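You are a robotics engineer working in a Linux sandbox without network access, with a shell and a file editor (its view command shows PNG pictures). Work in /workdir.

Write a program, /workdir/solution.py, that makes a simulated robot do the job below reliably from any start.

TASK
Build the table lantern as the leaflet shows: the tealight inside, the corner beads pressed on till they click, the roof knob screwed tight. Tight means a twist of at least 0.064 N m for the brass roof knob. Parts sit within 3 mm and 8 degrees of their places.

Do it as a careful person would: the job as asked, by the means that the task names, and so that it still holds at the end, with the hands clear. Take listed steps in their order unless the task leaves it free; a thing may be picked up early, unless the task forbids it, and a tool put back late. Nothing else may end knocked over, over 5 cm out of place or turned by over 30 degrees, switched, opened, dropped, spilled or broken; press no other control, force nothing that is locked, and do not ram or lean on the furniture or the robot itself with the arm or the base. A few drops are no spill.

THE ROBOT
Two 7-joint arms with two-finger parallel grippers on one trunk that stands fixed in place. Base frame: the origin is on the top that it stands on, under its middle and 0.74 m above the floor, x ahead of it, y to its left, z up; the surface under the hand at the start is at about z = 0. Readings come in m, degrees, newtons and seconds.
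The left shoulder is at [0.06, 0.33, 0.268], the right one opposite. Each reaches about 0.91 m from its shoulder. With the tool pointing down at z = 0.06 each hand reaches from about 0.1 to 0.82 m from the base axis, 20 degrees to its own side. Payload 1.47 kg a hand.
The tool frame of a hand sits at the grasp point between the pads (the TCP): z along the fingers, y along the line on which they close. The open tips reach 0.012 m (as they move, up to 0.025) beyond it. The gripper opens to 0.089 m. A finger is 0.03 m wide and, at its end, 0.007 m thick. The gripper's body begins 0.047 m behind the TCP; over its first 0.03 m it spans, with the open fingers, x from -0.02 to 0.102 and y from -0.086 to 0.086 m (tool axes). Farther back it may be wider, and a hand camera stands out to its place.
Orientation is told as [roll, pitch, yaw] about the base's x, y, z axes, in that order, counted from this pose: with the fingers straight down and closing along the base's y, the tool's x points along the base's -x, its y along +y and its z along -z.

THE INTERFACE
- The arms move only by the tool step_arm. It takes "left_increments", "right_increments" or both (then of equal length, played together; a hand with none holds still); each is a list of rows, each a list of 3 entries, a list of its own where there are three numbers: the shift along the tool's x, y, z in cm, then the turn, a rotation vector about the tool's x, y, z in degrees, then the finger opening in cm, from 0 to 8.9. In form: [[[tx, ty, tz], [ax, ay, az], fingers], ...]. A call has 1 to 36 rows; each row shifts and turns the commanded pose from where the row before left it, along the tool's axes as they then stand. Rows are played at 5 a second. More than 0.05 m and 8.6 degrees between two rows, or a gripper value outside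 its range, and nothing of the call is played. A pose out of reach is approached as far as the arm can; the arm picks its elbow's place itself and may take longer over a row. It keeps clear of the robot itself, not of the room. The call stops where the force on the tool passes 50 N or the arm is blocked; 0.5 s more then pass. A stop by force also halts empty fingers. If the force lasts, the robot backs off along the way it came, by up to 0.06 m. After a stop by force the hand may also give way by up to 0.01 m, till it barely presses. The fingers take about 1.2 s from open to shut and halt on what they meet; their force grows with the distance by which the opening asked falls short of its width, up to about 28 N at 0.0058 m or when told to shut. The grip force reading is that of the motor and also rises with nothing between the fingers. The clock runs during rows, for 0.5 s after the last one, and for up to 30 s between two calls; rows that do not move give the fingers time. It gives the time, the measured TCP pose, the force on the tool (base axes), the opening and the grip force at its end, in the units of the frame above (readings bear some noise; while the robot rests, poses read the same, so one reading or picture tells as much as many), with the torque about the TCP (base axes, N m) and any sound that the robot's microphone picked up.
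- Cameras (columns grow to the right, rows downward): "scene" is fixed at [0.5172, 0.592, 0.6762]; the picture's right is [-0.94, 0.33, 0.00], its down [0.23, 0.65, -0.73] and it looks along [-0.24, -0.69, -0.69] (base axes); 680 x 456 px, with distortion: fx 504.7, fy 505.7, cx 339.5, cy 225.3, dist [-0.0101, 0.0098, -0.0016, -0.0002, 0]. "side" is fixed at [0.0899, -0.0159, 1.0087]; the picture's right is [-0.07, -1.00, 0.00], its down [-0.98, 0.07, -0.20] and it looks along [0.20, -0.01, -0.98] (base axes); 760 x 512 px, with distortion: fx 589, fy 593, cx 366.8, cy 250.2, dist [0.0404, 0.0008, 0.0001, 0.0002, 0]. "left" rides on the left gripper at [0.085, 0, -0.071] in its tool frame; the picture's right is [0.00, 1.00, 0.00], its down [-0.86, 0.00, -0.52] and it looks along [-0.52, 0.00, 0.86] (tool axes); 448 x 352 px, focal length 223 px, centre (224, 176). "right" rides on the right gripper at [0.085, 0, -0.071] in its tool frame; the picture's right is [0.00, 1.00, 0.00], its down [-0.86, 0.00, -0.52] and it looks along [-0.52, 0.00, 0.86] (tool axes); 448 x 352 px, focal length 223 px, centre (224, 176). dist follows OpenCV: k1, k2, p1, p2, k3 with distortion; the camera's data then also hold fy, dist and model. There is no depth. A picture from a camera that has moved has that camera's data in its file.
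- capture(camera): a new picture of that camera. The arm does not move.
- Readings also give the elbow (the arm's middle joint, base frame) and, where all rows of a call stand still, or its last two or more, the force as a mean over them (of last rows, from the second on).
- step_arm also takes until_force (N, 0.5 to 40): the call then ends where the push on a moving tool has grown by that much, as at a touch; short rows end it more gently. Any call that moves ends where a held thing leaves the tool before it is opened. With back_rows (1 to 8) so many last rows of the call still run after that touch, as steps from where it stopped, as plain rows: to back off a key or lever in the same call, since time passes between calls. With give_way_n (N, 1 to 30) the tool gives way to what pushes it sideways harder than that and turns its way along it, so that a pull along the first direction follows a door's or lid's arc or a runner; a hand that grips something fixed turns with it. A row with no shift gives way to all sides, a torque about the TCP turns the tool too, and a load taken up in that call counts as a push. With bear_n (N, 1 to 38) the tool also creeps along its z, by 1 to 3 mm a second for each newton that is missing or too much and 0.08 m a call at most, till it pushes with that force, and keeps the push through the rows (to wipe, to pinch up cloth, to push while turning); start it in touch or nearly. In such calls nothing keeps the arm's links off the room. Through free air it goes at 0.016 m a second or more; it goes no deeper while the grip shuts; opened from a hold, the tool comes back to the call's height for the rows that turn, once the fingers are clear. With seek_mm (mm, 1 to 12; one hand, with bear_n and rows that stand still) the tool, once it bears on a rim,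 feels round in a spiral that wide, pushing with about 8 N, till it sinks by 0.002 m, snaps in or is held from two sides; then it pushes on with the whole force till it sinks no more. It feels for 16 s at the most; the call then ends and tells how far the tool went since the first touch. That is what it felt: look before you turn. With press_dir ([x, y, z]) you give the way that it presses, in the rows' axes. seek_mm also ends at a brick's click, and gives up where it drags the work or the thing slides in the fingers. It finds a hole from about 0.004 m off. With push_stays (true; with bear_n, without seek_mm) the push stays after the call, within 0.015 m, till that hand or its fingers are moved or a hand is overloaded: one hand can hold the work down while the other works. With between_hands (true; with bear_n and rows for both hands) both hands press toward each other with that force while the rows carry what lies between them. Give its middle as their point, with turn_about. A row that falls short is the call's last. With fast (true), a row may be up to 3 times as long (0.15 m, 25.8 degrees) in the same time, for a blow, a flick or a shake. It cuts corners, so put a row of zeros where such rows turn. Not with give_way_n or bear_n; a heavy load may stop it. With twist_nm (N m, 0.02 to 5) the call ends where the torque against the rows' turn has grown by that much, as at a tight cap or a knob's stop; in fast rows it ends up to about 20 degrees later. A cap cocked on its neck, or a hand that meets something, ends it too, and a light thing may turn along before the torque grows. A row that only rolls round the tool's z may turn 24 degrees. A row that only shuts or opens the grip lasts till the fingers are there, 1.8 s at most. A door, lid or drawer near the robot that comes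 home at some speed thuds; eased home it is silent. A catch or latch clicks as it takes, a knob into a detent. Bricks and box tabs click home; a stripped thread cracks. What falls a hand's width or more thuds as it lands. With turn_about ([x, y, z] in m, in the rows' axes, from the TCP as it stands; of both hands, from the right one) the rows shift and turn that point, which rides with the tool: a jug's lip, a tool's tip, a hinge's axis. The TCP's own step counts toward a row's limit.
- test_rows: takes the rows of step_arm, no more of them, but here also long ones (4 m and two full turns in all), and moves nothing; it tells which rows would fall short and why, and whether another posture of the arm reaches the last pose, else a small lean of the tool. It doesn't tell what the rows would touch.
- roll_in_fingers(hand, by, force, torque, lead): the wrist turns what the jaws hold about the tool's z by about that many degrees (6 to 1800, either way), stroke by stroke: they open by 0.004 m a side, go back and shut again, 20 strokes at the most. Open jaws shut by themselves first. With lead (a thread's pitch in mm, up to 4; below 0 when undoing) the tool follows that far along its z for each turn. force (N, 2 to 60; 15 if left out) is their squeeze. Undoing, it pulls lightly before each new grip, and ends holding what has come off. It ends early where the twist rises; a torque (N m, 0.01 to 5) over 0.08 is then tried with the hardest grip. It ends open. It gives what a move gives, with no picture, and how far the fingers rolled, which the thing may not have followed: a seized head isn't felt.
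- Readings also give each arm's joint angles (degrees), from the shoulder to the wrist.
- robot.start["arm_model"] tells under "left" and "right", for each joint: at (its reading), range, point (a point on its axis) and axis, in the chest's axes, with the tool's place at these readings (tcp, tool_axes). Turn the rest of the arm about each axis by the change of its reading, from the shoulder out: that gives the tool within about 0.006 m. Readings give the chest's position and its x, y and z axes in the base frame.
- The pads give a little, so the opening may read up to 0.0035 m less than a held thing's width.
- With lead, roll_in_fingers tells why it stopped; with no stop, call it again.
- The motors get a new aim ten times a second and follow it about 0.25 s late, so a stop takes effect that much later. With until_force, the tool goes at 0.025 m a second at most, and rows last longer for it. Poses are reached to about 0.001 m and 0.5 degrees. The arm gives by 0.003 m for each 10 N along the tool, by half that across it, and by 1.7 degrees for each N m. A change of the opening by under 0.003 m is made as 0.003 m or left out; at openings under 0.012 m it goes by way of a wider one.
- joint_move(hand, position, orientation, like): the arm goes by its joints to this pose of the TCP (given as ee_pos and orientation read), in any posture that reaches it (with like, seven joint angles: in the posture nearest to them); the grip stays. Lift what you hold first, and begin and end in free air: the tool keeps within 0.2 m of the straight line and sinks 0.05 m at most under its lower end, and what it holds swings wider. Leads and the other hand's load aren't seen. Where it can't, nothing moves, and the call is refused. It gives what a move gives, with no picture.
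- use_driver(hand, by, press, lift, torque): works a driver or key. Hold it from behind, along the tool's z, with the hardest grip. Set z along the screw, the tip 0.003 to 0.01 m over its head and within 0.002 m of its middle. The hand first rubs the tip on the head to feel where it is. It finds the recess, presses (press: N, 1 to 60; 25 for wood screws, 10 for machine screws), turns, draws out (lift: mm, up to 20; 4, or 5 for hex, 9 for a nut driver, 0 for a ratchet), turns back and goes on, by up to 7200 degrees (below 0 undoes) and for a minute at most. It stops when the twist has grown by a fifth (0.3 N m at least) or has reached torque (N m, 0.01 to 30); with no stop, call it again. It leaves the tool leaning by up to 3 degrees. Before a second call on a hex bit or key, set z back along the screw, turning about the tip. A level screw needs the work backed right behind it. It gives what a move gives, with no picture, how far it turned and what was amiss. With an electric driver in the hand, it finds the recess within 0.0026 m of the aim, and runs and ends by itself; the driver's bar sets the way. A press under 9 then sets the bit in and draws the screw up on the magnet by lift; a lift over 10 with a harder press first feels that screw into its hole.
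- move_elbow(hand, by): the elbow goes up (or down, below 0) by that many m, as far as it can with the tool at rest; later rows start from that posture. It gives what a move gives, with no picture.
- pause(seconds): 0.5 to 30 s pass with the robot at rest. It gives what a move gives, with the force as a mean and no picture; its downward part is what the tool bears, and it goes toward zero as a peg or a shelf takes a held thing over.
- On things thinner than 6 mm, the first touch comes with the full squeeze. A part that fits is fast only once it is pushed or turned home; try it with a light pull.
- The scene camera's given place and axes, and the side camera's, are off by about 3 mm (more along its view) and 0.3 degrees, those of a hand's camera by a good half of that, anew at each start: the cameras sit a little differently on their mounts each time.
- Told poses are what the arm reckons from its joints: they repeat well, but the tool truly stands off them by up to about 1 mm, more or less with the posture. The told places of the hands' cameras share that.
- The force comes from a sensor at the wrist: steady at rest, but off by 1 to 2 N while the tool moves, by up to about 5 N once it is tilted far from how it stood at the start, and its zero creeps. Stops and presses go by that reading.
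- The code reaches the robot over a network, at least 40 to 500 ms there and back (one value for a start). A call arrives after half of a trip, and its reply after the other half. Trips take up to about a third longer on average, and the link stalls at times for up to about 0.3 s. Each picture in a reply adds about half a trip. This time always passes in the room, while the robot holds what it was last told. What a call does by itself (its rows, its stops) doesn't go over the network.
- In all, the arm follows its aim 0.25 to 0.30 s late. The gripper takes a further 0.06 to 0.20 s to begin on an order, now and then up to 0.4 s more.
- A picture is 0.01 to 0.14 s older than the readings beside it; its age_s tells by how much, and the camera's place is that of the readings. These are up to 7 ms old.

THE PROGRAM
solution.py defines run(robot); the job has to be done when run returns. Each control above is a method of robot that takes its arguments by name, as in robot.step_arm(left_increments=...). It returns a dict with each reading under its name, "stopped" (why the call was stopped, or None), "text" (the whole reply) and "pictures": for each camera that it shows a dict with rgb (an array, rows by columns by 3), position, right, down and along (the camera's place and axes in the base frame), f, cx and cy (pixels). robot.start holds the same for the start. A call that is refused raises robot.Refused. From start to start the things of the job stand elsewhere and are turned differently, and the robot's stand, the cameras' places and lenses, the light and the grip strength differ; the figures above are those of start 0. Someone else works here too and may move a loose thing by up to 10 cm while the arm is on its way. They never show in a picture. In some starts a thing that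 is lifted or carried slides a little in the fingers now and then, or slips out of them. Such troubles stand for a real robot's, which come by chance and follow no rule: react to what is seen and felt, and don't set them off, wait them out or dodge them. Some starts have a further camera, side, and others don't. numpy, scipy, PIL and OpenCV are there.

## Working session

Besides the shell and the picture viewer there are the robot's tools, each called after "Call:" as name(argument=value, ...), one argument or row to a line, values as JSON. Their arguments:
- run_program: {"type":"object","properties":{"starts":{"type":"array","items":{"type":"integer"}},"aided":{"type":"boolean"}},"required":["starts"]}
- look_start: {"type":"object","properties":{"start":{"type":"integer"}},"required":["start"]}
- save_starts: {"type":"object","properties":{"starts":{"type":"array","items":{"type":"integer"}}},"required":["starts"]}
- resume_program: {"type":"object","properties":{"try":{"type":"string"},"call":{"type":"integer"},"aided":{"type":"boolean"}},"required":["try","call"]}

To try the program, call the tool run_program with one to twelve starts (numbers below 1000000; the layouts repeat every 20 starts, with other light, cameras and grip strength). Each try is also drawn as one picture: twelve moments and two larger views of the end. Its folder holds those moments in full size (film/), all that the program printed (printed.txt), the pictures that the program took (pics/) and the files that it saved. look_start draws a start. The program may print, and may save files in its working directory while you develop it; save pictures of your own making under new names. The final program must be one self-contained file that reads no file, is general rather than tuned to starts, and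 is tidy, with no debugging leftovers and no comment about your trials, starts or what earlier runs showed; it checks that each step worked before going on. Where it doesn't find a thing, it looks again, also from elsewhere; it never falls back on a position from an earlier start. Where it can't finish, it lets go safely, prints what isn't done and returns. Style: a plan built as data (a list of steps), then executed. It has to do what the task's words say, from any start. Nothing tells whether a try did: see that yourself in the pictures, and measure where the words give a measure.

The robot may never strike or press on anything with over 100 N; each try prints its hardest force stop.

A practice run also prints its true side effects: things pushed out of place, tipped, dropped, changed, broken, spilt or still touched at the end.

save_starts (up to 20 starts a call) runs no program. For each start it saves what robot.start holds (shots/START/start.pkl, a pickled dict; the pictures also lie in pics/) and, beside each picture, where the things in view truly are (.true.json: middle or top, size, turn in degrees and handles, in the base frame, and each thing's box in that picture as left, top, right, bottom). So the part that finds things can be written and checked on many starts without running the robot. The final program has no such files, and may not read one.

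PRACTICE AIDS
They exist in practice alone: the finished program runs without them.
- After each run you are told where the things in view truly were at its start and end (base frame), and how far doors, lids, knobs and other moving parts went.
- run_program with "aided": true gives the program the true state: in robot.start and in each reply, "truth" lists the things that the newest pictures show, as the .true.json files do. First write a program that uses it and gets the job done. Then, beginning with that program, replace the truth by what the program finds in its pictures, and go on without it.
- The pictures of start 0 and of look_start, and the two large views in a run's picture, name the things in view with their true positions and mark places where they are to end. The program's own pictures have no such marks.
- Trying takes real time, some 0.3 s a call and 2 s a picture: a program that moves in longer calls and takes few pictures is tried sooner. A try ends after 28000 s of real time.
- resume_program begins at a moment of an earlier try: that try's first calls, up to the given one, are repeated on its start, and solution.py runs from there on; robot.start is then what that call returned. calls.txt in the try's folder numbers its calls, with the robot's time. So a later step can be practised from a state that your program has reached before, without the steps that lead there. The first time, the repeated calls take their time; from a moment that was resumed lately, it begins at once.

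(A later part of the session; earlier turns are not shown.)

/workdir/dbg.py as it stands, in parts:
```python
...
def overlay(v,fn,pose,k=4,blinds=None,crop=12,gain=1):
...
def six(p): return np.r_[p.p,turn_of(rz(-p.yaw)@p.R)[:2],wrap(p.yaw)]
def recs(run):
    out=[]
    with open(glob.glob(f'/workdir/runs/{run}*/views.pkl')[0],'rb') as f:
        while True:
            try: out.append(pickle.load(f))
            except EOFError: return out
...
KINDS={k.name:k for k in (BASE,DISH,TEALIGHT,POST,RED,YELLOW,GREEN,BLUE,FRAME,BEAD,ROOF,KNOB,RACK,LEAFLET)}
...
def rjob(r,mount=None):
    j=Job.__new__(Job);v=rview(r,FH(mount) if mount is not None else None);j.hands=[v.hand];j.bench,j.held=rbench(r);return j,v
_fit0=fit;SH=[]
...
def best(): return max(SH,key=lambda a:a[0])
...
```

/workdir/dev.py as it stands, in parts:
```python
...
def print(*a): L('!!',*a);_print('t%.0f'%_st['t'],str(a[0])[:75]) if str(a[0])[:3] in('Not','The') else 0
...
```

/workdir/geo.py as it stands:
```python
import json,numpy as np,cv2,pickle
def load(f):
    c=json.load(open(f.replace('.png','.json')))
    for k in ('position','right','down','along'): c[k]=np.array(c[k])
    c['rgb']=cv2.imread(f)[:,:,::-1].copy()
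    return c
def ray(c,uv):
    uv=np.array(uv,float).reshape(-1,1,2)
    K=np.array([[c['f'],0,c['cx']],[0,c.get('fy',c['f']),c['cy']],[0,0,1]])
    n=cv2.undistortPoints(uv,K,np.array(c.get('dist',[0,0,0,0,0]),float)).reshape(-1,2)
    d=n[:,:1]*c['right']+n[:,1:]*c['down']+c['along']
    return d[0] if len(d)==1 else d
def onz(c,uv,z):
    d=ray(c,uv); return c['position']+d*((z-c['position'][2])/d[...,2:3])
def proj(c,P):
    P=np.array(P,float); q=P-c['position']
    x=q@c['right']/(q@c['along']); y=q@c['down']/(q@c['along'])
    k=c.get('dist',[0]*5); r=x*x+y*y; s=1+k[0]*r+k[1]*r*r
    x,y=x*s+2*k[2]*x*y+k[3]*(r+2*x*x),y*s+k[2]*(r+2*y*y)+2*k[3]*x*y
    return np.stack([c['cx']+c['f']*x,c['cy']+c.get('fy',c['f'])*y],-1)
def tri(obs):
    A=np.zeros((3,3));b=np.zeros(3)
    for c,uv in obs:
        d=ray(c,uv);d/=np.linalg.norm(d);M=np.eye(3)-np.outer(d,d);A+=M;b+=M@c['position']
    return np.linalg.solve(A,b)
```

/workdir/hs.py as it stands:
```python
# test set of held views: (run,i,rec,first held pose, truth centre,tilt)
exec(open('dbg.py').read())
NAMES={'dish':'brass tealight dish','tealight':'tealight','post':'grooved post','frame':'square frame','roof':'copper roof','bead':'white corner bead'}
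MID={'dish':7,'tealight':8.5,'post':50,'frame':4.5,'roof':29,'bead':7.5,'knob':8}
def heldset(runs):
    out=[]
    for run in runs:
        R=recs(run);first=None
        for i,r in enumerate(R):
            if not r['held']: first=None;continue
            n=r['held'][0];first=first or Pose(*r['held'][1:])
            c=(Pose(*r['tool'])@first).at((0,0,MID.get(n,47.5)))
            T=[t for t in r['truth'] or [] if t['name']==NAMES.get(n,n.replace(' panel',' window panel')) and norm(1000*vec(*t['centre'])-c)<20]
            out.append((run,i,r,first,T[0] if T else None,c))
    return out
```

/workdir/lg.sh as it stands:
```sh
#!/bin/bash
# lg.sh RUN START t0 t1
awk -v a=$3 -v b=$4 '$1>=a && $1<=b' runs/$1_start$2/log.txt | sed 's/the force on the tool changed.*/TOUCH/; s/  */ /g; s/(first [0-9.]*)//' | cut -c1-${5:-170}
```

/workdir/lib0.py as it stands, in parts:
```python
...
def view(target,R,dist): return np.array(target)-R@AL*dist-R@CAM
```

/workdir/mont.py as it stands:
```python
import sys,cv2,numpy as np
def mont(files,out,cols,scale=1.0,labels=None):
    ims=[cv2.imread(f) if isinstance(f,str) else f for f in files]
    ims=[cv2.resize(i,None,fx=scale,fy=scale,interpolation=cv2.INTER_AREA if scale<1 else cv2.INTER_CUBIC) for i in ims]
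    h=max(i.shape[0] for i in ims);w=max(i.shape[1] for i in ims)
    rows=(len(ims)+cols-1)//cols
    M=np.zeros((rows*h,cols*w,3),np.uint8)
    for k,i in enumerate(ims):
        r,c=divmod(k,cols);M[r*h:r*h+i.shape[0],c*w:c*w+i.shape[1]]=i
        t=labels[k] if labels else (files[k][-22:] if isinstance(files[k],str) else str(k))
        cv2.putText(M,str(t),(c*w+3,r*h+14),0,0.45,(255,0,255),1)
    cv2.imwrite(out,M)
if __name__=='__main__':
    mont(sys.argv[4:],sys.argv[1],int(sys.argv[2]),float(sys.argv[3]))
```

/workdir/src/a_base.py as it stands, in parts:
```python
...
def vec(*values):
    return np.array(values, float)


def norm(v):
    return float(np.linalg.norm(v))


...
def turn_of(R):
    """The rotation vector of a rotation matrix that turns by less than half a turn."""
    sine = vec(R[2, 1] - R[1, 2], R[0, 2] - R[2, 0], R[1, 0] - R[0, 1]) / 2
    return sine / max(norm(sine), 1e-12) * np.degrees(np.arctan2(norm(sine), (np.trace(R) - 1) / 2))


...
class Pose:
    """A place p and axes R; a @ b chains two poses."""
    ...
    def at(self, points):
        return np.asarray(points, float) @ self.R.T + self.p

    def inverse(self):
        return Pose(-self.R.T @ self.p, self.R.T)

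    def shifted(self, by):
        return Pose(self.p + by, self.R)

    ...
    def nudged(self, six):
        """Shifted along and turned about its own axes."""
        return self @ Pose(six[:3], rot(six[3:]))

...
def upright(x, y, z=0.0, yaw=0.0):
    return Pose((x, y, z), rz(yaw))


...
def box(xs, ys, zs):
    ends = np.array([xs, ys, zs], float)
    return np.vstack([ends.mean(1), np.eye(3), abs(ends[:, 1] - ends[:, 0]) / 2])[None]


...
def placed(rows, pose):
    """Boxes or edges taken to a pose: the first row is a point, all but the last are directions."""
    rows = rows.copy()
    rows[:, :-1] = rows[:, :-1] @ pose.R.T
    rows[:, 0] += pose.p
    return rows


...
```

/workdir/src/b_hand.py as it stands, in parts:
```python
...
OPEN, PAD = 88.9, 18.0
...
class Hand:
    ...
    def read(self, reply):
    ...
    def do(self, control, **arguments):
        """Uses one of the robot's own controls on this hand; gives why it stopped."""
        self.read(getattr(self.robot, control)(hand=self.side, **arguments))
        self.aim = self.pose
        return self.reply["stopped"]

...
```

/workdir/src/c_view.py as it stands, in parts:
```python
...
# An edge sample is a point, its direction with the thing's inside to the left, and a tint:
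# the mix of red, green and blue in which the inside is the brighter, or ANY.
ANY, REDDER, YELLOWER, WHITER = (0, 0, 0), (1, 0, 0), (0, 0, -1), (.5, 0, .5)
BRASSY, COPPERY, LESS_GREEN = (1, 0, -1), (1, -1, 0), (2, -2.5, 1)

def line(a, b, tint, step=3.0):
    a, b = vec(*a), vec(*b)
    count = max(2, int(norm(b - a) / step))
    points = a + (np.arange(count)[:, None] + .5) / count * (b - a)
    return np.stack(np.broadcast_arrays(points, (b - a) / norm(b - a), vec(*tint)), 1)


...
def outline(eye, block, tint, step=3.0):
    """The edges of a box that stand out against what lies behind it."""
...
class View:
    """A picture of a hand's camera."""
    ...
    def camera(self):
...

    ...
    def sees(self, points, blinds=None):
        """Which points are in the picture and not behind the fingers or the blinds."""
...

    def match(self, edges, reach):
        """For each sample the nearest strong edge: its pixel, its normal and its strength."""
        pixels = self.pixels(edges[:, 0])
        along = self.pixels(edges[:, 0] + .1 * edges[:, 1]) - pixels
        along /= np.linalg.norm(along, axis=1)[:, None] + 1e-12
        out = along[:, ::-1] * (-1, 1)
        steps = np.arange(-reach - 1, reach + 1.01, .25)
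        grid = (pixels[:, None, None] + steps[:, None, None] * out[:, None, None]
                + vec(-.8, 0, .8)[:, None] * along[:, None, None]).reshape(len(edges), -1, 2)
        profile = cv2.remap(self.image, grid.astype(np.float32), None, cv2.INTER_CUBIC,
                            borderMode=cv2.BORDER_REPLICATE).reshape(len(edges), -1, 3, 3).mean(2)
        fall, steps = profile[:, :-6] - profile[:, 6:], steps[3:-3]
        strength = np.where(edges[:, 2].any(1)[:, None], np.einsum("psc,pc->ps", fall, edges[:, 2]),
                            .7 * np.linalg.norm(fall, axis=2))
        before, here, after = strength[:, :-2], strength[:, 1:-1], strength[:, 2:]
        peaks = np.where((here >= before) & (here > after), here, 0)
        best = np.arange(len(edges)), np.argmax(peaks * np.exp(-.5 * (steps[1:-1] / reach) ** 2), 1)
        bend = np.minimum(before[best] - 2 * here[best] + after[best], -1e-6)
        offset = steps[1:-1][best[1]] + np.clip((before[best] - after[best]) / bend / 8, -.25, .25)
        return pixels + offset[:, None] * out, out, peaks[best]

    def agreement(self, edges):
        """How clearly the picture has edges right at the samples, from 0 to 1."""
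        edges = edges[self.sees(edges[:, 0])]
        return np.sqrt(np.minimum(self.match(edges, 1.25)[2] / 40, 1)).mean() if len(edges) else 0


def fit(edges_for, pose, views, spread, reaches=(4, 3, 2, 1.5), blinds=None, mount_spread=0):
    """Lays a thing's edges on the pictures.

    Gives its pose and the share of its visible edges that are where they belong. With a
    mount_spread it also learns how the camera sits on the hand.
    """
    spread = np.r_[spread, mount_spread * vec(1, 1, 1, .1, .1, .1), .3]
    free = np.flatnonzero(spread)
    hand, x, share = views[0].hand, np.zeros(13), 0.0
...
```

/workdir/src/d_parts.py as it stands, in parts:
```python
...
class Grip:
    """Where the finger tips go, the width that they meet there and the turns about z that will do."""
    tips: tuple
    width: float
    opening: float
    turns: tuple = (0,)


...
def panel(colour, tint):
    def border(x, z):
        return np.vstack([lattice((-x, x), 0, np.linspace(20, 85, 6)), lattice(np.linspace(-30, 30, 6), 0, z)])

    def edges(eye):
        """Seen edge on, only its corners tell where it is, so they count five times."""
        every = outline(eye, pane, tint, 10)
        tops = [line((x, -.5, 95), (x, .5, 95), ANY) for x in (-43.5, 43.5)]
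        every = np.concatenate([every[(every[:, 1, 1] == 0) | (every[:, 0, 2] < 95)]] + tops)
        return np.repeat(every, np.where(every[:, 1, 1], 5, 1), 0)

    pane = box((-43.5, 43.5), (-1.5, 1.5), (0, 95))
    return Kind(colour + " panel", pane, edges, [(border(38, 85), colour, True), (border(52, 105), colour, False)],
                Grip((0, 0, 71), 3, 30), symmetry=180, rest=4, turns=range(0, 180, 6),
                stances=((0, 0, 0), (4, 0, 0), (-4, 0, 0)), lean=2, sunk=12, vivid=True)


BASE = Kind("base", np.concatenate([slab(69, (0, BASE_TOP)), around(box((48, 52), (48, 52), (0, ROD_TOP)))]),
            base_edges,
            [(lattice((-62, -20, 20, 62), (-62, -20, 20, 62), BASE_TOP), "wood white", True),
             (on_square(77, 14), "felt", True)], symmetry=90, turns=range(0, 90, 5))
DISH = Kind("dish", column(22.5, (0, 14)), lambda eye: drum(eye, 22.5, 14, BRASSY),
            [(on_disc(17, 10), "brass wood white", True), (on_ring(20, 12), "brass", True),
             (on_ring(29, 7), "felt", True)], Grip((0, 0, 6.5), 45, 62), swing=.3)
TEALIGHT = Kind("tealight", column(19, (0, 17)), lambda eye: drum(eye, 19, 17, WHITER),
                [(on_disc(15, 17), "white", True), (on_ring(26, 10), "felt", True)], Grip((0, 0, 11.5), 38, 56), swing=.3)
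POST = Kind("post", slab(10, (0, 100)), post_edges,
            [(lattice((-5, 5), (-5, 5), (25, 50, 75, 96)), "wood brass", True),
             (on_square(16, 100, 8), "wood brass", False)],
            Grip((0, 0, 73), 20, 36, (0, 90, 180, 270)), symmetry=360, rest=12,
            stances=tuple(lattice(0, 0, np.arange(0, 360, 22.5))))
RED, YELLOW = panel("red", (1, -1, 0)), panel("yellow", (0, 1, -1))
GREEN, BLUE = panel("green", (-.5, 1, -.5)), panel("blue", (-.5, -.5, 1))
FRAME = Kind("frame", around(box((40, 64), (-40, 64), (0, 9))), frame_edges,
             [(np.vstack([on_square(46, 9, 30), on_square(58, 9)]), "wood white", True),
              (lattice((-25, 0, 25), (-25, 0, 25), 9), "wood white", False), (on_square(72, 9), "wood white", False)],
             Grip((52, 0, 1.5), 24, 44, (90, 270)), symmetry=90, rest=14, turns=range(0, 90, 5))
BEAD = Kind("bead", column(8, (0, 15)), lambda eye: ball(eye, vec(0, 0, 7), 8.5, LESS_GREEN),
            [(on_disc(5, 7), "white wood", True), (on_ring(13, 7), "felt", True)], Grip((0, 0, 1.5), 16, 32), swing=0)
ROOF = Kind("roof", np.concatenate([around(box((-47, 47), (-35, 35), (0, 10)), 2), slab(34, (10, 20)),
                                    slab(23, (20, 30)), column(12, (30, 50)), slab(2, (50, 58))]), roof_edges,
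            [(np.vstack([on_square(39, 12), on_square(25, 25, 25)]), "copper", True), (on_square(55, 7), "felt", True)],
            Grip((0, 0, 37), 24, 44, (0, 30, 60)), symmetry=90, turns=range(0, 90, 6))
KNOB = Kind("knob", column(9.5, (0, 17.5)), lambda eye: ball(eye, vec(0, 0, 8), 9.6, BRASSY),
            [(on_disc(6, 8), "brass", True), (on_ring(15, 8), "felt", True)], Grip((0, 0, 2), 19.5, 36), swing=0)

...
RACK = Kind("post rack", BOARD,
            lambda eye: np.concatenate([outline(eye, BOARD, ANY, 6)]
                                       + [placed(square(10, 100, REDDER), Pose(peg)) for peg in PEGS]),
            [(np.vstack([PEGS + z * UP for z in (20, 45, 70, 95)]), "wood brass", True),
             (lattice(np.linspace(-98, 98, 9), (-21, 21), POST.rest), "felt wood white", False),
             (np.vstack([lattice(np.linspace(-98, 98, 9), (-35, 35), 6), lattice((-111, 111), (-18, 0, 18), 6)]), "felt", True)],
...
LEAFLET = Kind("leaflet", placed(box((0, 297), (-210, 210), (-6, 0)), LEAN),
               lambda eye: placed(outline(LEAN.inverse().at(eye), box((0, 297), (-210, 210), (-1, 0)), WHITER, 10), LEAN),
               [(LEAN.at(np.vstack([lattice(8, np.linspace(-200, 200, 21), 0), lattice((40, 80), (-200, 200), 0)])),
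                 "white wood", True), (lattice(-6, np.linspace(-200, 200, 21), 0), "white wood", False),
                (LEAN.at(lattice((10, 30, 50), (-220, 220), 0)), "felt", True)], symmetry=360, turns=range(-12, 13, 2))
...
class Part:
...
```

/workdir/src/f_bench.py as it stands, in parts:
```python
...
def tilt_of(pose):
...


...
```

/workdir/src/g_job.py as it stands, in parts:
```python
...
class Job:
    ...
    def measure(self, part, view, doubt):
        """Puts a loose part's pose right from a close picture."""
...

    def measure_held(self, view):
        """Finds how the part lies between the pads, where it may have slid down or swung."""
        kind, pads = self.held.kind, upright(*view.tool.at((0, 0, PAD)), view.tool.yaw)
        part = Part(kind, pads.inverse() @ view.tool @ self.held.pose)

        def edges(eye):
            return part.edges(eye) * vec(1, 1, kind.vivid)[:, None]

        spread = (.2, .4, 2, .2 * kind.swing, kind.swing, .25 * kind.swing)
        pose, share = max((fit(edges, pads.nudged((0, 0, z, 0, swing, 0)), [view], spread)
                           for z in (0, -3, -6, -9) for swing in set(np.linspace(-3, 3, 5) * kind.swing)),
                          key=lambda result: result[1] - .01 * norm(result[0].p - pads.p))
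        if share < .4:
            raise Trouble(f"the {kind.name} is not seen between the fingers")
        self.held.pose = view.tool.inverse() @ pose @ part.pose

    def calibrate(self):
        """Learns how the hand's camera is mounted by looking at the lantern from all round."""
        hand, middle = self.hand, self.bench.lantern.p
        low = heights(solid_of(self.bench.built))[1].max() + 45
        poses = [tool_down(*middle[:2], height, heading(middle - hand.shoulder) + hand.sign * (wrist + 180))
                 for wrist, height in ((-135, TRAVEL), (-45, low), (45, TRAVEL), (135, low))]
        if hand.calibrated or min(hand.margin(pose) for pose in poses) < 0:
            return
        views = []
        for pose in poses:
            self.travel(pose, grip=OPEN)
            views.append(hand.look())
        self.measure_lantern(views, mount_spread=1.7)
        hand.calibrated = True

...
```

```bash
cd /workdir && cat > t.py <<'E'
exec(open('hs.py').read())
import sys,collections
S=pickle.load(open('held.pkl','rb'))
mode,reach,sx=sys.argv[1],float(sys.argv[2]),float(sys.argv[3])
src=open('src/c_view.py').read()
if mode=='gate':
    a=src.index('    def match');b=src.index('    def agreement')
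    m=src[a:b].replace("        before, here","""        hue = profile / (profile.sum(2, keepdims=True) + 30)
        vivid = 600 * np.einsum("psc,pc->ps", hue[:, :-6] - hue[:, 6:], edges[:, 2])
        vivid = cv2.dilate(np.float32(vivid), np.ones((1, 7)))
        strength = np.where(edges[:, 2].any(1)[:, None], .7 * np.linalg.norm(fall, axis=2) * np.clip(vivid / 40 - .2, 0, 1), strength)
        before, here""")
    exec('class V2:\n'+m);View.match=V2.match
def agreement(self, edges):
    edges = edges[self.sees(edges[:, 0])]
    return np.sqrt(np.minimum(self.match(edges, reach)[2] / 40, 1)).mean() if len(edges) else 0
View.agreement=agreement
def mh(view,held,pen=.003):
    kind=held.kind;pads=upright(*view.tool.at((0, 0, PAD)), view.tool.yaw)
    part = Part(kind, pads.inverse() @ view.tool @ held.pose)
    def edges(eye): return part.edges(eye) * vec(1, 1, kind.vivid)[:, None]
    spread = (sx, .4, 2, .2 * kind.swing, kind.swing, .25 * kind.swing)
    pose,_=fit(edges,pads,[view],(0,.4,0,.2*kind.swing,0,.25*kind.swing),(2.5,1.5))
    own=edges(pads.inverse().at(view.camera.p))
    def score(z,sw): return view.agreement(placed(own,pose.nudged((0,0,z,0,sw,0))))-pen*(abs(z)+abs(sw))
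    z,sw=max(((z,sw) for z in np.arange(1,-19,-1) for sw in set(np.linspace(-3.5,3.5,15)*kind.swing)),key=lambda a:score(*a))
    g=pose.nudged((0,0,z,0,sw,0))
    pose,share=fit(edges,g,[view],spread,(2.5,2,1.5))
    return view.tool.inverse()@pose@part.pose,share,view.agreement(placed(own,pose))
def panel2(kind,tint,w):
    pane=kind.solid
    def edges(eye):
        every = outline(eye, pane, tint, 10)
        tops=[line((x,-.5,95),(x,.5,95),ANY) for x in (-43.5,43.5) if x*eye[0]>0]
        every=np.concatenate([every]+tops)
        return np.repeat(every, np.where(every[:, 1, 1], w, 1), 0)
    kind.edges=edges
TT={'ortho':((.3,-.7,-.7),(0,.3,-1),(-.7,.7,-.5),(-.8,0,.4)),'gate':((1,-1,0),(0,1,-1),(-.5,1,-.5),(-.5,-.5,1)),'mix':((.7,-.8,-.3),(0,.7,-1),(-.8,1,-.6),(-.7,-.3,.7))}[mode]
for k,t in zip((RED,YELLOW,GREEN,BLUE),TT): panel2(k,t,8)
res=collections.defaultdict(list);cnt=collections.Counter();t0=time.time()
for run,i,r,first,T,c in S:
    n=r['held'][0];cnt[run,n]+=1
    if 'panel' not in n or cnt[run,n]>(8 if n in('bead','post') or run[-2:]=='48' else 2): continue
    j,v=rjob(r);first=Pose(*first);out=[]
    pads=upright(*v.tool.at((0,0,PAD)),v.tool.yaw);slid=(1000*vec(*T['centre'])-c)[2]<-3
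    for dz,sw in ((0,0),(2,2),(1,-3)) if slid else ((0,0),(6,0),(4,3)):
        pr=v.tool.inverse()@pads.nudged((0,0,dz,0,sw,0))@pads.inverse()@v.tool@first
        h,share,agr=mh(v,Part(j.held.kind,pr))
        P=v.tool@h;out.append(np.r_[pads.inverse().at(P.p),share,agr])
        if dz==0: err=pads.R.T@(1000*vec(*T['centre'])-P.at((0,0,MID.get(n,47.5))))
    out=np.array(out);dev=abs(out[1:,:3]-out[0,:3]).max(0)
    res[n].append(np.r_[abs(err),dev,out[0,3:],dev[0]>1.2,dev[2]>2.5])
for n,a in res.items(): a=np.array(a);print(sys.argv[1:],n[:3],len(a),'mean',a.mean(0),'max err',a[:,:3].max(0))
E
export OMP_NUM_THREADS=1; (python t.py ortho 1.5 .5 > v/o1.txt &  python t.py gate 1.5 .5 > v/o2.txt; wait; python t.py mix 1.5 .5 > v/o3.txt &  python t.py mix 2 .7 > v/o4.txt; wait); cat v/o[1-4].txt
```

```text
['ortho', '1.5', '.5'] blu 14 mean [0.5  0.21 1.15 1.16 0.1  1.07 0.89 0.86 0.14 0.14] max err [1.5  0.53 8.98]
['ortho', '1.5', '.5'] gre 22 mean [0.74 0.33 0.71 0.37 0.07 0.61 0.83 0.85 0.09 0.09] max err [2.17 1.28 3.64]
['ortho', '1.5', '.5'] yel 13 mean [0.74 0.5  0.71 0.14 0.08 0.73 0.88 0.87 0.   0.08] max err [1.86 1.46 3.71]
['ortho', '1.5', '.5'] red 12 mean [0.47 0.34 0.66 0.08 0.1  0.33 0.9  0.94 0.   0.08] max err [1.53 1.02 1.98]
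['gate', '1.5', '.5'] blu 14 mean [0.49 0.22 0.65 0.17 0.11 0.11 0.91 0.9  0.07 0.  ] max err [1.21 0.55 1.51]
['gate', '1.5', '.5'] gre 22 mean [0.59 0.37 0.69 0.25 0.06 0.18 0.89 0.9  0.09 0.  ] max err [1.42 1.2  1.84]
['gate', '1.5', '.5'] yel 13 mean [0.51 0.41 0.51 0.05 0.11 0.06 0.95 0.93 0.   0.  ] max err [0.79 0.96 0.87]
['gate', '1.5', '.5'] red 12 mean [0.43 0.29 0.56 0.07 0.07 0.16 0.96 0.98 0.   0.  ] max err [1.1  0.67 1.42]
['mix', '1.5', '.5'] blu 14 mean [0.56 0.2  0.63 0.3  0.11 0.26 0.9  0.88 0.07 0.  ] max err [2.18 0.53 1.48]
['mix', '1.5', '.5'] gre 22 mean [0.67 0.35 0.57 0.47 0.08 0.62 0.86 0.88 0.14 0.09] max err [2.17 1.32 1.14]
['mix', '1.5', '.5'] yel 13 mean [0.66 0.44 0.4  0.16 0.09 0.79 0.93 0.86 0.   0.08] max err [1.   1.26 1.09]
['mix', '1.5', '.5'] red 12 mean [0.44 0.31 0.54 0.15 0.09 0.33 0.96 0.95 0.08 0.08] max err [1.11 1.03 1.42]
['mix', '2', '.7'] blu 14 mean [0.39 0.2  0.53 0.06 0.11 0.14 0.93 0.9  0.   0.  ] max err [0.71 0.53 1.25]
['mix', '2', '.7'] gre 22 mean [0.53 0.34 0.6  0.33 0.07 0.66 0.91 0.9  0.05 0.05] max err [2.26 1.28 1.83]
['mix', '2', '.7'] yel 13 mean [0.52 0.42 0.59 0.15 0.09 0.55 0.93 0.87 0.   0.08] max err [1.06 1.09 1.37]
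['mix', '2', '.7'] red 12 mean [0.42 0.31 0.6  0.06 0.1  0.16 0.96 0.95 0.   0.  ] max err [1.06 1.01 1.64]
```

```bash
cd /workdir && cp src/c_view.py v/c_view_old.py && cp src/d_parts.py v/d_parts_old.py && python - <<'E'
p='src/c_view.py';s=open(p).read()
old=s[s.index("        fall, steps = profile[:, :-6]"):s.index("        before, here, after")]
new='''        hue, tint, steps = profile / (profile.sum(2, keepdims=True) + 30), edges[:, 2], steps[3:-3]
        fall = profile[:, :-6] - profile[:, 6:]
        right_hue = np.einsum("psc,pc->ps", hue[:, :-6] - hue[:, 6:], tint) + ~tint.any(1)[:, None]
        right_hue = np.clip(15 * cv2.dilate(right_hue, np.ones((1, 7))) - .2, 0, 1)
        strength = np.where(tint.sum(1)[:, None], np.einsum("psc,pc->ps", fall, tint),
                            .7 * np.linalg.norm(fall, axis=2) * right_hue)
'''
s=s.replace(old,new)
s=s.replace('''# the mix of red, green and blue in which the inside is the brighter, or ANY.''','''# the mix of red, green and blue in which the inside is the brighter. A mix that sums to 0 is a hue, in light or shade.''')
s=s.replace("self.match(edges, 1.25)","self.match(edges, 2)").replace("(2, -2.5, 1)","(2, -3, 1)")
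open(p,'w').write(s)
p='src/d_parts.py';s=open(p).read()
old=s[s.index('''        """Seen edge on, only'''):s.index("    pane = box(")]
new='''        """Seen edge on, only its corners tell where it is, so they count eight times."""
        side = np.copysign(43.5, eye[0])
        every = np.concatenate([outline(eye, pane, tint, 10), line((side, -.5, 95), (side, .5, 95), ANY)])
        return np.repeat(every, np.where(every[:, 1, 1], 8, 1), 0)

'''
s=s.replace(old,new);open(p,'w').write(s)
E
cat > t.py <<'E'
exec(open('dbg.py').read())
import sys,collections
if sys.argv[1]=='old':
    exec(open('v/c_view_old.py').read().replace('def fit(','def _fit0('));exec(open('v/d_parts_old.py').read());KINDS={k.name:k for k in (BASE,DISH,TEALIGHT,POST,RED,YELLOW,GREEN,BLUE,FRAME,BEAD,ROOF,KNOB,RACK,LEAFLET)}
res=collections.defaultdict(list)
for s in range(40,52):
    R=recs('027_start%d'%s)
    for i,r in enumerate(R[:-1]):
        n=r['tag'].split()[0];n+=' panel'*(n in('red','blue','green','yellow'))
        if n in KINDS and n not in('post','frame') and not r['held'] and r['width']<80:
            j,v=rjob(r);bs=[p for p in j.bench.loose if p.kind is KINDS[n] and norm((p.pose.p-r['tool'][0])[:2])<30]
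            if not bs: continue
            part=bs[0];p0=part.pose;close=r['tool'][0][2]<(110 if 'panel' in n else 80);o=[]
            for sh in (30,0):
                part.pose=p0.shifted(sh*vec(*v.tool.R[:2,1],0));SH.clear()
                try: j.measure(part,v,0 if close else 4)
                except Missing: pass
                o+=[best()[0]]
            T=[norm(1000*vec(*t['centre'][:2])-best()[1].at((0,0,47.5*('panel' in n)))[:2]) for t in r['truth']]
            res[n,close].append(o+[min(T) if min(T)<9 else 0])
for k,a in sorted(res.items()):
    a=np.array(a);print(sys.argv[1],k,len(a),'false max %.2f true min %.2f mean %.2f err %.2f max %.2f'%(a[:,0].max(),a[:,1].min(),a[:,1].mean(),a[:,2].mean(),a[:,2].max()))
E
export OMP_NUM_THREADS=1; python t.py old > v/o1.txt &  python t.py new > v/o2.txt; wait; paste -d'\n' v/o1.txt v/o2.txt
```

```text
old ('bead', np.False_) 47 false max 0.54 true min 0.93 mean 1.00 err 0.55 max 1.72
new ('bead', np.False_) 47 false max 0.00 true min 0.89 mean 0.98 err 0.54 max 1.75
old ('bead', np.True_) 47 false max 0.00 true min 0.61 mean 0.88 err 0.49 max 1.36
new ('bead', np.True_) 47 false max 0.00 true min 0.61 mean 0.87 err 0.49 max 1.33
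old ('blue panel', np.False_) 12 false max 0.50 true min 0.73 mean 0.95 err 0.82 max 2.12
new ('blue panel', np.False_) 12 false max 0.61 true min 0.71 mean 0.96 err 0.71 max 1.36
old ('blue panel', np.True_) 12 false max 0.48 true min 0.89 mean 0.95 err 0.75 max 1.36
new ('blue panel', np.True_) 12 false max 0.63 true min 0.62 mean 0.89 err 0.77 max 1.29
old ('dish', np.False_) 18 false max 0.15 true min 0.57 mean 0.80 err 1.29 max 2.22
new ('dish', np.False_) 18 false max 0.00 true min 0.53 mean 0.88 err 1.16 max 2.19
old ('dish', np.True_) 16 false max 0.00 true min 0.78 mean 0.95 err 1.40 max 2.22
new ('dish', np.True_) 16 false max 0.00 true min 0.82 mean 0.93 err 1.29 max 2.10
old ('green panel', np.False_) 12 false max 0.45 true min 0.93 mean 0.97 err 0.67 max 1.13
new ('green panel', np.False_) 12 false max 0.46 true min 0.93 mean 0.96 err 0.68 max 1.29
old ('green panel', np.True_) 12 false max 0.48 true min 0.75 mean 0.86 err 0.96 max 1.66
new ('green panel', np.True_) 12 false max 0.64 true min 0.66 mean 0.88 err 1.00 max 1.72
old ('knob', np.False_) 11 false max 0.00 true min 0.96 mean 1.00 err 0.00 max 0.00
new ('knob', np.False_) 11 false max 0.00 true min 0.86 mean 0.93 err 0.00 max 0.00
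old ('knob', np.True_) 11 false max 0.00 true min 0.75 mean 0.92 err 0.00 max 0.00
new ('knob', np.True_) 11 false max 0.00 true min 0.57 mean 0.79 err 0.00 max 0.00
old ('red panel', np.False_) 11 false max 0.31 true min 0.77 mean 0.98 err 0.79 max 1.90
new ('red panel', np.False_) 11 false max 0.43 true min 0.71 mean 0.96 err 0.98 max 1.98
old ('red panel', np.True_) 11 false max 0.48 true min 0.73 mean 0.92 err 0.96 max 1.95
new ('red panel', np.True_) 11 false max 0.59 true min 0.61 mean 0.88 err 1.12 max 2.10
old ('roof', np.False_) 8 false max 0.26 true min 0.96 mean 0.98 err 0.70 max 1.34
new ('roof', np.False_) 8 false max 0.26 true min 0.96 mean 0.98 err 0.73 max 1.54
old ('roof', np.True_) 8 false max 0.16 true min 0.62 mean 0.76 err 0.90 max 1.70
new ('roof', np.True_) 8 false max 0.21 true min 0.59 mean 0.74 err 0.96 max 1.88
old ('tealight', np.False_) 18 false max 0.23 true min 0.57 mean 0.67 err 0.60 max 1.30
new ('tealight', np.False_) 18 false max 0.23 true min 0.57 mean 0.67 err 0.60 max 1.30
old ('tealight', np.True_) 15 false max 0.00 true min 0.00 mean 0.80 err 1.00 max 1.84
new ('tealight', np.True_) 15 false max 0.00 true min 0.00 mean 0.80 err 1.00 max 1.84
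old ('yellow panel', np.False_) 12 false max 0.45 true min 1.00 mean 1.00 err 0.78 max 1.33
new ('yellow panel', np.False_) 12 false max 0.45 true min 0.95 mean 0.97 err 0.81 max 1.26
old ('yellow panel', np.True_) 12 false max 0.48 true min 0.86 mean 0.94 err 0.92 max 1.78
new ('yellow panel', np.True_) 12 false max 0.63 true min 0.84 mean 0.92 err 0.97 max 1.75
```

```bash
cd /workdir && python - <<'E'
p='src/g_job.py';s=open(p).read()
old=s[s.index("    def measure_held"):s.index("    def calibrate")]
new='''    def measure_held(self, view):
        """Finds how the part lies between the pads, where it may have slid down or swung since it was taken."""
        kind, pads = self.held.kind, upright(*view.tool.at((0, 0, PAD)), view.tool.yaw)
        part = Part(kind, pads.inverse() @ view.tool @ self.taken)

        def edges(eye):
            return part.edges(eye) * vec(1, 1, kind.vivid)[:, None]

        spread = vec(.6, .4, 2, .2 * kind.swing, kind.swing, .25 * kind.swing)
        pads = fit(edges, pads, [view], spread * (0, 1, 0, 1, 0, 1), (2.5, 1.5))[0]
        samples = edges(pads.inverse().at(view.camera.p))
        slips = [vec(0, 0, -slide, 0, swing, 0) for slide in range(-1, int(kind.grip.play) + 1)
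                 for swing in np.unique(np.linspace(-3.5, 3.5, 15) * kind.swing)]
        slip = max(slips, key=lambda slip: view.agreement(placed(samples, pads.nudged(slip))) - .003 * abs(slip).sum())
        pose, share = fit(edges, pads.nudged(slip), [view], spread, (2.5, 2, 1.5))
        if share > .4:
            self.held.pose = view.tool.inverse() @ pose @ part.pose

'''
s=s.replace(old,new);open(p,'w').write(s)
p='src/d_parts.py';s=open(p).read()
s=s.replace('''    """Where the finger tips go, the width that they meet there and the turns about z that will do."""
    tips: tuple
    width: float
    opening: float
''','''    """Where the finger tips go, the width that they meet there, how far the part can slide before it falls,
    and the turns about z that will do."""
    tips: tuple
    width: float
    opening: float
    play: float
''')
for a,b in (("Grip((0, 0, 71), 3, 30)","Grip((0, 0, 71), 3, 30, 20)"),("45, 62)","45, 62, 7)"),("38, 56)","38, 56, 5)"),("20, 36, (0, 90","20, 36, 22, (0, 90"),("24, 44, (90","24, 44, 7, (90"),("16, 32)","16, 32, 6)"),("24, 44, (0, 30","24, 44, 12, (0, 30"),("19.5, 36)","19.5, 36, 6)")):
    assert a in s,a;s=s.replace(a,b)
open(p,'w').write(s)
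E
cat > t19.py <<'E'
exec(open('hs.py').read())
import sys,collections
S=pickle.load(open('held.pkl','rb'))
res=collections.defaultdict(list);cnt=collections.Counter();t0=time.time()
for run,i,r,first,T,c in S:
    n=r['held'][0];cnt[run,n]+=1
    if not any(a in n for a in sys.argv[1:]) or cnt[run,n]>(8 if n in('bead','post') or run[-2:]=='48' else 2): continue
    j,v=rjob(r);first=Pose(*first);out=[];k=j.held.kind
    pads=upright(*v.tool.at((0,0,PAD)),v.tool.yaw);slid=T and (1000*vec(*T['centre'])-c)[2]<-3
    for dz,sw in ((0,0),(2,2),(1,-3)) if slid else ((0,0),(min(6,k.grip.play-2),0),(3,3)):
        j.taken=j.held.pose=v.tool.inverse()@pads.nudged((0,0,dz,0,sw*k.swing/2,0))@pads.inverse()@v.tool@first
        j.measure_held(v)
        P=v.tool@j.held.pose;out.append(np.r_[pads.inverse().at(P.p),SH[-1][0]])
        if dz==0: err=pads.R.T@(1000*vec(*T['centre'])-P.at((0,0,MID.get(n,47.5)))) if T else np.zeros(3);sw0=turn_of(first.R@j.held.pose.R.T)[1];ch=pads.inverse().at(P.p)-pads.inverse().at((v.tool@first).p)
    out=np.array(out);dev=abs(out[1:,:3]-out[0,:3]).max(0)
    res[n].append(np.r_[abs(err),dev,abs(sw0),abs(ch),out[0,3]])
    if dev[0]>1.2 or dev[2]>2.5 or abs(err).max()>2.2: print(run[-2:],i,n,'err',err,'dev',dev,out[:,3],'change',ch,'%.1f'%sw0)
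for n,a in res.items(): a=np.array(a);print(n[:4],len(a),'err',a[:,:3].mean(0),'dev',a[:,3:6].mean(0),'swing %.1f'%a[:,6].mean(),'change',a[:,7:10].mean(0),'min share %.2f'%a[:,10].min())
E
export OMP_NUM_THREADS=1; python t19.py post dish frame > v/o1.txt &  python t19.py panel bead knob tea roof > v/o2.txt; wait; cat v/o1.txt v/o2.txt
```

```text
40 25 post err [ 1.13 -0.33 -0.01] dev [1.81 0.07 0.84] [0.82 0.69 0.68] change [-0.56  0.07 -0.3 ] -0.7
40 35 post err [0.17 0.02 0.9 ] dev [2.56 0.08 0.45] [0.59 0.63 0.66] change [ 0.56  0.95 -0.3 ] 0.2
40 42 post err [ 1.27 -0.01  0.91] dev [1.64 0.12 0.84] [0.76 0.66 0.65] change [-0.88 -0.15 -0.4 ] -1.0
41 11 dish err [-2.21  0.67  1.56] dev [0.19 0.04 0.17] [0.9  0.85 0.82] change [ 0.18  0.14 -1.36] 0.1
42 11 dish err [-2.36  1.22 -0.49] dev [0.17 0.04 0.04] [0.95 0.95 0.89] change [0.13 0.03 0.1 ] -0.0
dish 14 err [1.46 0.47 0.64] dev [0.17 0.12 0.58] swing 0.2 change [0.23 0.38 0.53] min share 0.75
post 57 err [0.47 0.33 0.35] dev [0.28 0.06 0.12] swing 0.5 change [0.57 0.28 0.38] min share 0.59
fram 11 err [0.37 0.3  0.46] dev [0.01 0.02 0.03] swing 0.1 change [0.39 0.39 0.43] min share 0.86
42 80 bead err [0. 0. 0.] dev [0.07 0.86 3.96] [0.77 0.36 0.36] change [ 0.07 -0.86  0.04] 0.0
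43 85 bead err [ 1.28 -0.66  2.7 ] dev [0.1  0.12 3.6 ] [0.32 0.77 0.82] change [-0. -0.  0.] 0.0
43 86 bead err [ 1.05 -0.26  2.4 ] dev [0.02 0.03 3.76] [0.18 0.77 0.77] change [0. 0. 0.] 0.0
45 99 roof err [-0.12  0.68 -1.08] dev [1.35 0.57 0.09] [0.62 0.68 0.66] change [-2.21 -0.28  1.67] -1.4
47 48 blue panel err [3.26 0.26 0.32] dev [5.73 0.44 1.38] [0.92 0.96 0.95] change [-5.38  0.56 -0.46] -2.9
47 90 roof err [-0.4  -0.55 -1.05] dev [1.88 1.98 5.05] [0.88 0.62 0.89] change [0.08 0.75 0.44] 0.1
48 48 green panel err [-2.27  0.41  1.85] dev [0.21 0.02 0.14] [0.74 0.75 0.75] change [ 1.78  0.27 -7.83] 1.3
49 88 bead err [0. 0. 0.] dev [0.01 0.92 4.08] [0.64 0.39 0.52] change [-0.    0.92 -0.08] 0.0
49 99 roof err [ 0.35 -0.41 -0.63] dev [1.5  0.82 5.  ] [0.76 0.39 0.78] change [-1.5  -0.82  1.  ] -1.5
51 83 bead err [0. 0. 0.] dev [ 0.09  0.35 10.39] [0.48 0.43 0.48] change [-0.01  0.15 -5.6 ] -0.0
51 84 bead err [0. 0. 0.] dev [0.14 0.13 5.49] [0.39 0.61 0.43] change [-0.  0.  0.] -0.0
51 85 bead err [0. 0. 0.] dev [0.16 0.12 9.77] [0.43 0.48 0.35] change [-0.06  0.12 -4.48] 0.0
teal 14 err [1.24 0.35 0.55] dev [0.22 0.06 0.2 ] swing 0.1 change [0.33 0.32 0.43] min share 0.76
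blue 14 err [0.65 0.22 0.56] dev [0.45 0.11 0.15] swing 0.4 change [1.14 0.33 2.35] min share 0.73
gree 22 err [0.57 0.37 0.7 ] dev [0.05 0.04 0.08] swing 0.8 change [1.91 0.3  2.5 ] min share 0.72
yell 13 err [0.5  0.42 0.55] dev [0.03 0.11 0.04] swing 0.1 change [0.64 0.4  0.7 ] min share 0.88
red  12 err [0.39 0.29 0.57] dev [0.03 0.08 0.04] swing 0.1 change [0.53 0.16 0.57] min share 0.94
bead 56 err [0.33 0.26 0.29] dev [0.06 0.18 0.83] swing 0.0 change [0.1  0.35 0.56] min share 0.18
roof 12 err [0.36 0.44 1.25] dev [0.52 0.33 0.98] swing 0.7 change [1.11 0.47 1.36] min share 0.55
knob 10 err [0. 0. 0.] dev [0.02 0.06 0.09] swing 0.0 change [0.15 0.38 0.43] min share 0.79
```

```bash
cd /workdir && cat > att.py <<'E'
import sys,glob,re,collections
res=collections.defaultdict(list)
for f in sorted(glob.glob(f'runs/{sys.argv[1]}*/log.txt')):
    cur=None
    for l in open(f):
        w=l.split()
        if len(w)>2 and w[1]=='==': cur=[];res['panel' if 'panel' in l else w[2]].append(cur)
        elif len(w)>2 and w[1]=='lower' and cur is not None: cur.append(w[2])
for k,a in res.items():
    a=[x for x in a if x]
    if not a: continue
    one=[float(x[0]) for x in a if len(x)==1 and x[0]!='FAIL']
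    print(k,len(a),'first time',len(one),'left %.1f..%.1f'%(min(one),max(one)) if one else '','| others:','; '.join(','.join(x[:5]) for x in a if len(x)>1)[:420])
E
python att.py 027; grep -h -A14 '== knob' runs/027_start4[1269]/log.txt | grep -c . ; ./lg.sh 027 46 800 1000 | grep -v 'look\|lantern\|host' | cut -c1-170
```

```text
dish 12 first time 10 left -0.9..1.9 | others: -0.2,-0.7; -0.2,2.0,2.1,-0.3
tealight 12 first time 9 left 0.6..1.5 | others: -0.3,0.8; 2.0,2.0; 0.2,-0.1
post 48 first time 42 left -1.7..1.9 | others: 117.7,-0.8; 117.2,-0.9; 118.1,-0.4; 2.5,1.2; 118.2,-0.0; 118.5,2.0,-0.5
panel 53 first time 41 left -3.6..95.8 | others: 96.0,95.7,95.3,95.6,95.8; 95.5,95.7,96.1,95.5,94.7; 95.7,96.0,95.9,95.4,95.9; 97.1,96.4,95.9,96.3,96.0; 95.7,95.2,95.3,95.7,95.7; 96.1,96.4,96.5,96.1,95.2; 94.5,94.6,1.2; 96.8,0.1; 93.7,-0.2; 93.0,92.1,-2.7; 95.0,-1.8; 93.4,0.4
frame 11 first time 11 left -0.7..0.5 | others: 
bead 42 first time 32 left -3.5..1.8 | others: 9.8,9.3,9.0,4.4,0.3; 6.4,1.0; 7.0,1.5; 9.1,9.0,9.9,2.9,2.8; 2.6,2.1; 9.0,0.1; 2.1,1.8; 7.8,2.0; 7.4,1.2; 8.5,2.1,1.7
roof 8 first time 4 left 0.6..1.4 | others: 5.0,1.1; 11.7,2.1,2.1; 5.7,0.4; 7.2,7.1,6.5,6.2,6.4
knob 12 first time 6 left -0.2..1.4 | others: 3.1,3.7,4.0,3.7,3.8; 4.5,4.0,4.0,3.6,3.7; 4.5,4.2,3.7,4.0,4.2; 4.2,4.2,4.2,4.6,4.4; 4.3,4.4,4.6,3.6,4.3; -0.4,0.7
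65
 810 held [ 0.02 0.2 0.39 0. -0. -0. ] share 0.75  
 813 lower 0.1 off [-0.13 0.39] F [-0.6, -0.1, 0.2] () stop
 862 text fingers rolled: 720.0 | strokes: 6
 862 do roll_in_fingers [348.4 10.6 197.1] w 29.6
 910 text fingers rolled: 720.0 | strokes: 6
 910 do roll_in_fingers [349.5 10.9 196.4] w 29.6
 967 text fingers rolled: 701.0 | strokes: 7 | stopped: the twist at the wrist rose to the torque asked for
 967 do roll_in_fingers [350. 11.1 194.6] w 29.6
 976 bear 8 [350.8 12.1 194.6] yaw -122.5 twist 0.09 [-1.1, -1.0, 8.2]
 977 bear 8 [350.8 12.3 194.5] yaw -124.8 twist 0.11 [-1.2, -2.1, 8.7]
 979 bear 8 [350.7 12.1 194.4] yaw -127.2 twist 0.12 [-0.7, -0.7, 6.8]
 980 bear 8 [350.8 12.2 194.1] yaw -129.8 twist 0.17 [-1.2, -1.3, 8.0]
 983 == hands clear
 991 real 1651 s
```

```bash
cd /workdir && for s in 41 42 45 47 49 50; do grep -A400 '== knob' runs/027_start$s/log.txt | grep 'bear\|rolled' | sed 's/.*twist //; s/.*rolled: //; s/\[.*//; s/| strokes.*stopped.*/STOP/; s/| strokes.*//' | tr '\n' ' '; echo; done; for s in $(seq 41 50); do awk '/== roof/{f=1} /== knob/{f=0} f' runs/027_start$s/log.txt | grep -v 'lantern\|==' | sed 's/  */ /g; s/(first.*//; s/F \[.*//; s/elb.*//' > v/r$s.txt; echo $s $(grep -c lower v/r$s.txt); done; cat v/r45.txt v/r47.txt v/r49.txt | grep -v 'host\|part' | cut -c1-90 | head -70
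```

```text
720.0  720.0  at the wrist rose to the torque asked for 0.11  0.14  
720.0  720.0  at the wrist rose to the torque asked for 0.05  0.09  0.07  0.08  0.1  0.08  0.05  0.09  0.06  0.07  0.06  0.05  0.03  at the wrist rose to the torque asked for 0.09  0.14  
720.0  720.0  at the wrist rose to the torque asked for 0.06  0.11  0.11  
720.0  720.0  at the wrist rose to the torque asked for 0.06  0.07  0.01  0.02  0.04  0.08  0.09  0.08  0.15  0.15  
720.0  720.0  at the wrist rose to the torque asked for 0.03  0.04  0.06  0.11  0.07  0.09  0.08  
720.0  720.0  at the wrist rose to the torque asked for 0.03  0.08  0.08  
41 1
42 2
43 1
44 0
45 1
46 3
47 1
48 0
49 2
50 6
 918 look 97 r [ 224. -334. 166.] yaw -150 tilt 20 q7 -33/-31 
 924 look 98 r [ 221. -334. 66.] yaw -150 tilt 20 q7 -29/-31 
 935 look 99 r [333. 60. 212.] yaw -105 tilt 21 q7 -2/-20 
 935 held [-0.37 0.25 -1.48 0.04 0.54 0.15] share 0.75 
 939 lower 1.4 off [-0.09 -0.48] 
 943 look 100 r [333. 60. 227.] yaw -105 tilt 21 q7 -2/-20 
 820 look 88 r [ 293. -313. 162.] yaw 66 tilt 0 q7 103/118 
 826 look 89 r [ 291. -312. 62.] yaw 66 tilt 0 q7 103/119 
 838 look 90 r [347. 40. 207.] yaw 177 tilt 0 q7 56/55 
 838 held [-0.04 0.51 -0.4 -0.27 -0.1 0.07] share 0.89 
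 841 lower 0.8 off [ 0.52 -0.18] 
 845 look 91 r [349. 39. 224.] yaw 177 tilt 0 q7 55/55 
 904 look 96 r [ 247. -428. 163.] yaw 56 tilt 0 q7 112/96 
 910 look 97 r [ 247. -430. 62.] yaw 56 tilt 0 q7 112/96 
 922 look 98 r [240. -18. 206.] yaw 169 tilt 0 q7 68/71 
 922 held [-0.2 -0.25 0.2 0.06 1.72 0.16] share 0.88 
 927 lower 5.7 off [0.24 1.08] 
 929 look 99 r [242. -20. 207.] yaw 169 tilt 1 q7 67/70 
 929 held [-0.01 -0.36 -0.7 0.25 0.59 -0.03] share 0.80 
 933 lower 0.4 off [0.05 0.51] 
 937 look 100 r [244. -18. 223.] yaw 170 tilt 2 q7 65/70 
```

```bash
cd /workdir && cat > t.py <<'E'
exec(open('hs.py').read())
S=pickle.load(open('held.pkl','rb'))
ims=[]
for run,i,r,first,T,c in S:
    if r['held'][0]=='roof':
        j,v=rjob(r);old=v.tool@j.held.pose;j.taken=Pose(*first);j.held.pose=j.taken;j.measure_held(v);new=v.tool@j.held.pose;tk=v.tool@j.taken
        fr=[t for t in r['truth'] if t['name']=='square frame'][0];lan=Pose(*r['lantern'])
        t=1000*vec(*T['centre'])
        print(run[-2:],i,'tilt',T['tilt'],round(tilt_of(v.tool)),'taken',t-tk.at((0,0,29)),'new',t-new.at((0,0,29)),six(new)[3:5],'%.2f'%SH[-1][0],'frame',1000*vec(*fr['centre'][:2])-lan.p[:2])
        if (run[-2:],i) in (('49',98),('50',92),('46',88),('45',99)) or (run[-2:]=='50' and len(ims)<4): ims.append(overlay(v,j.held.kind.edges,new,k=2,crop=None))
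mont(ims[:4],'v/a.png',2,.8)
E
python t.py; cat v/r50.txt | cut -c1-100 | grep -v look | head -14
```

```text
41 109 tilt 0 0 taken [ 0.13  0.13 -0.3 ] new [ 0.04  0.6  -0.99] [-0.21 -0.43] 0.89 frame [-0.23 -0.11]
42 90 tilt 0 0 taken [-0.5  -0.21 -0.5 ] new [ 0.4  -0.7  -1.31] [ 0.43 -0.15] 0.80 frame [0.35 0.73]
42 91 tilt 1 0 taken [-0.3  0.2 -0.7] new [ 0.4  -0.43 -1.89] [ 0.16 -0.56] 0.84 frame [ 0.61 -0.89]
43 91 tilt 0 10 taken [ 0.3  -0.13 -0.1 ] new [-0.74 -0.44 -1.88] [-0.05  0.08] 0.88 frame [-0.45 -0.68]
45 99 tilt 0 21 taken [1.04 1.38 0.59] new [ 0.69 -0.07 -1.08] [-0.02 -1.17] 0.62 frame [0.18 1.36]
46 87 tilt 1 10 taken [-0.19  1.7  -0.69] new [-0.6   0.58 -1.58] [-0.68 -0.98] 0.77 frame [-0.13  0.12]
46 88 tilt 0 12 taken [ 0.35  0.97 -5.52] new [-0.23 -0.05 -1.68] [-0.25 -0.32] 0.55 frame [-0.05  0.51]
46 89 tilt 0 12 taken [ 0.82  0.99 -5.82] new [-0.11  0.   -1.8 ] [-0.41 -0.31] 0.56 frame [-0.44  0.32]
47 90 tilt 0 0 taken [ 0.34 -0.07 -0.61] new [ 0.42  0.53 -1.05] [ 0.28 -0.46] 0.88 frame [ 1.28 -0.64]
49 98 tilt 0 0 taken [0.97 0.89 0.4 ] new [ 0.01  0.79 -0.5 ] [-0.05  0.56] 0.90 frame [-0.21  0.81]
49 99 tilt 0 1 taken [0.59 0.93 0.38] new [-0.27  0.47 -0.63] [-0.21 -0.02] 0.76 frame [0.2  1.22]
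50 85 tilt 0 21 taken [0.83 0.24 0.29] new [ 0.11  0.28 -1.48] [0.25 0.58] 0.75 frame [ 0.1  -0.06]
50 86 tilt 0 20 taken [1.27 0.21 0.39] new [ 0.62 -0.03 -0.9 ] [ 0.24 -0.04] 0.77 frame [-0.66 -0.08]
50 87 tilt 0 20 taken [1.17 0.42 0.39] new [ 0.39  0.36 -1.2 ] [ 0.07 -0.02] 0.71 frame [-0.31 -0.39]
50 88 tilt 1 20 taken [0.97 0.22 0.39] new [ 0.02  0.03 -1.08] [-0.68 -0.31] 0.75 frame [0.01 0.49]
50 89 tilt 1 21 taken [1.48 0.63 0.28] new [ 0.34  0.39 -1.18] [-0.24 -0.14] 0.77 frame [0.01 0.39]
50 90 tilt 1 21 taken [1.32 0.4  0.47] new [ 0.1   0.23 -1.19] [-0.51 -0.28] 0.75 frame [ 0.39 -0.74]
 882 part roof [5.54 3.18 0.03] share 0.98 
 888 part roof [-0.18 0.36 0.12] share 0.62 
 900 held [-0.27 0.32 -1.52 -0.16 0.12 0.17] share 0.75 
 900 host shift [ 0.01 -0.02 0.01] 0.7252747252747253
 905 lower 7.2 off [-0.2 0.9] 
 908 held [ 0.25 -0.19 0.3 0.17 0.12 0.03] share 0.74 
 908 host shift [ 0. -0.01 0. ] 0.7204301075268817
 912 lower 7.1 off [-0.04 0.46] 
 915 held [-0.03 0.11 -0.38 -0.07 0.04 0.26] share 0.70 
 915 host shift [ 0.1 -0.06 0.01] 0.7204301075268817
 919 lower 6.5 off [-0.45 0.21] 
 922 held [ 0.13 -0.11 0.08 -0.01 0.61 0.26] share 0.75 
 922 host shift [-0.02 -0.01 0. ] 0.6385542168674698
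 926 lower 6.2 off [ 0.16 -0.07] 
```

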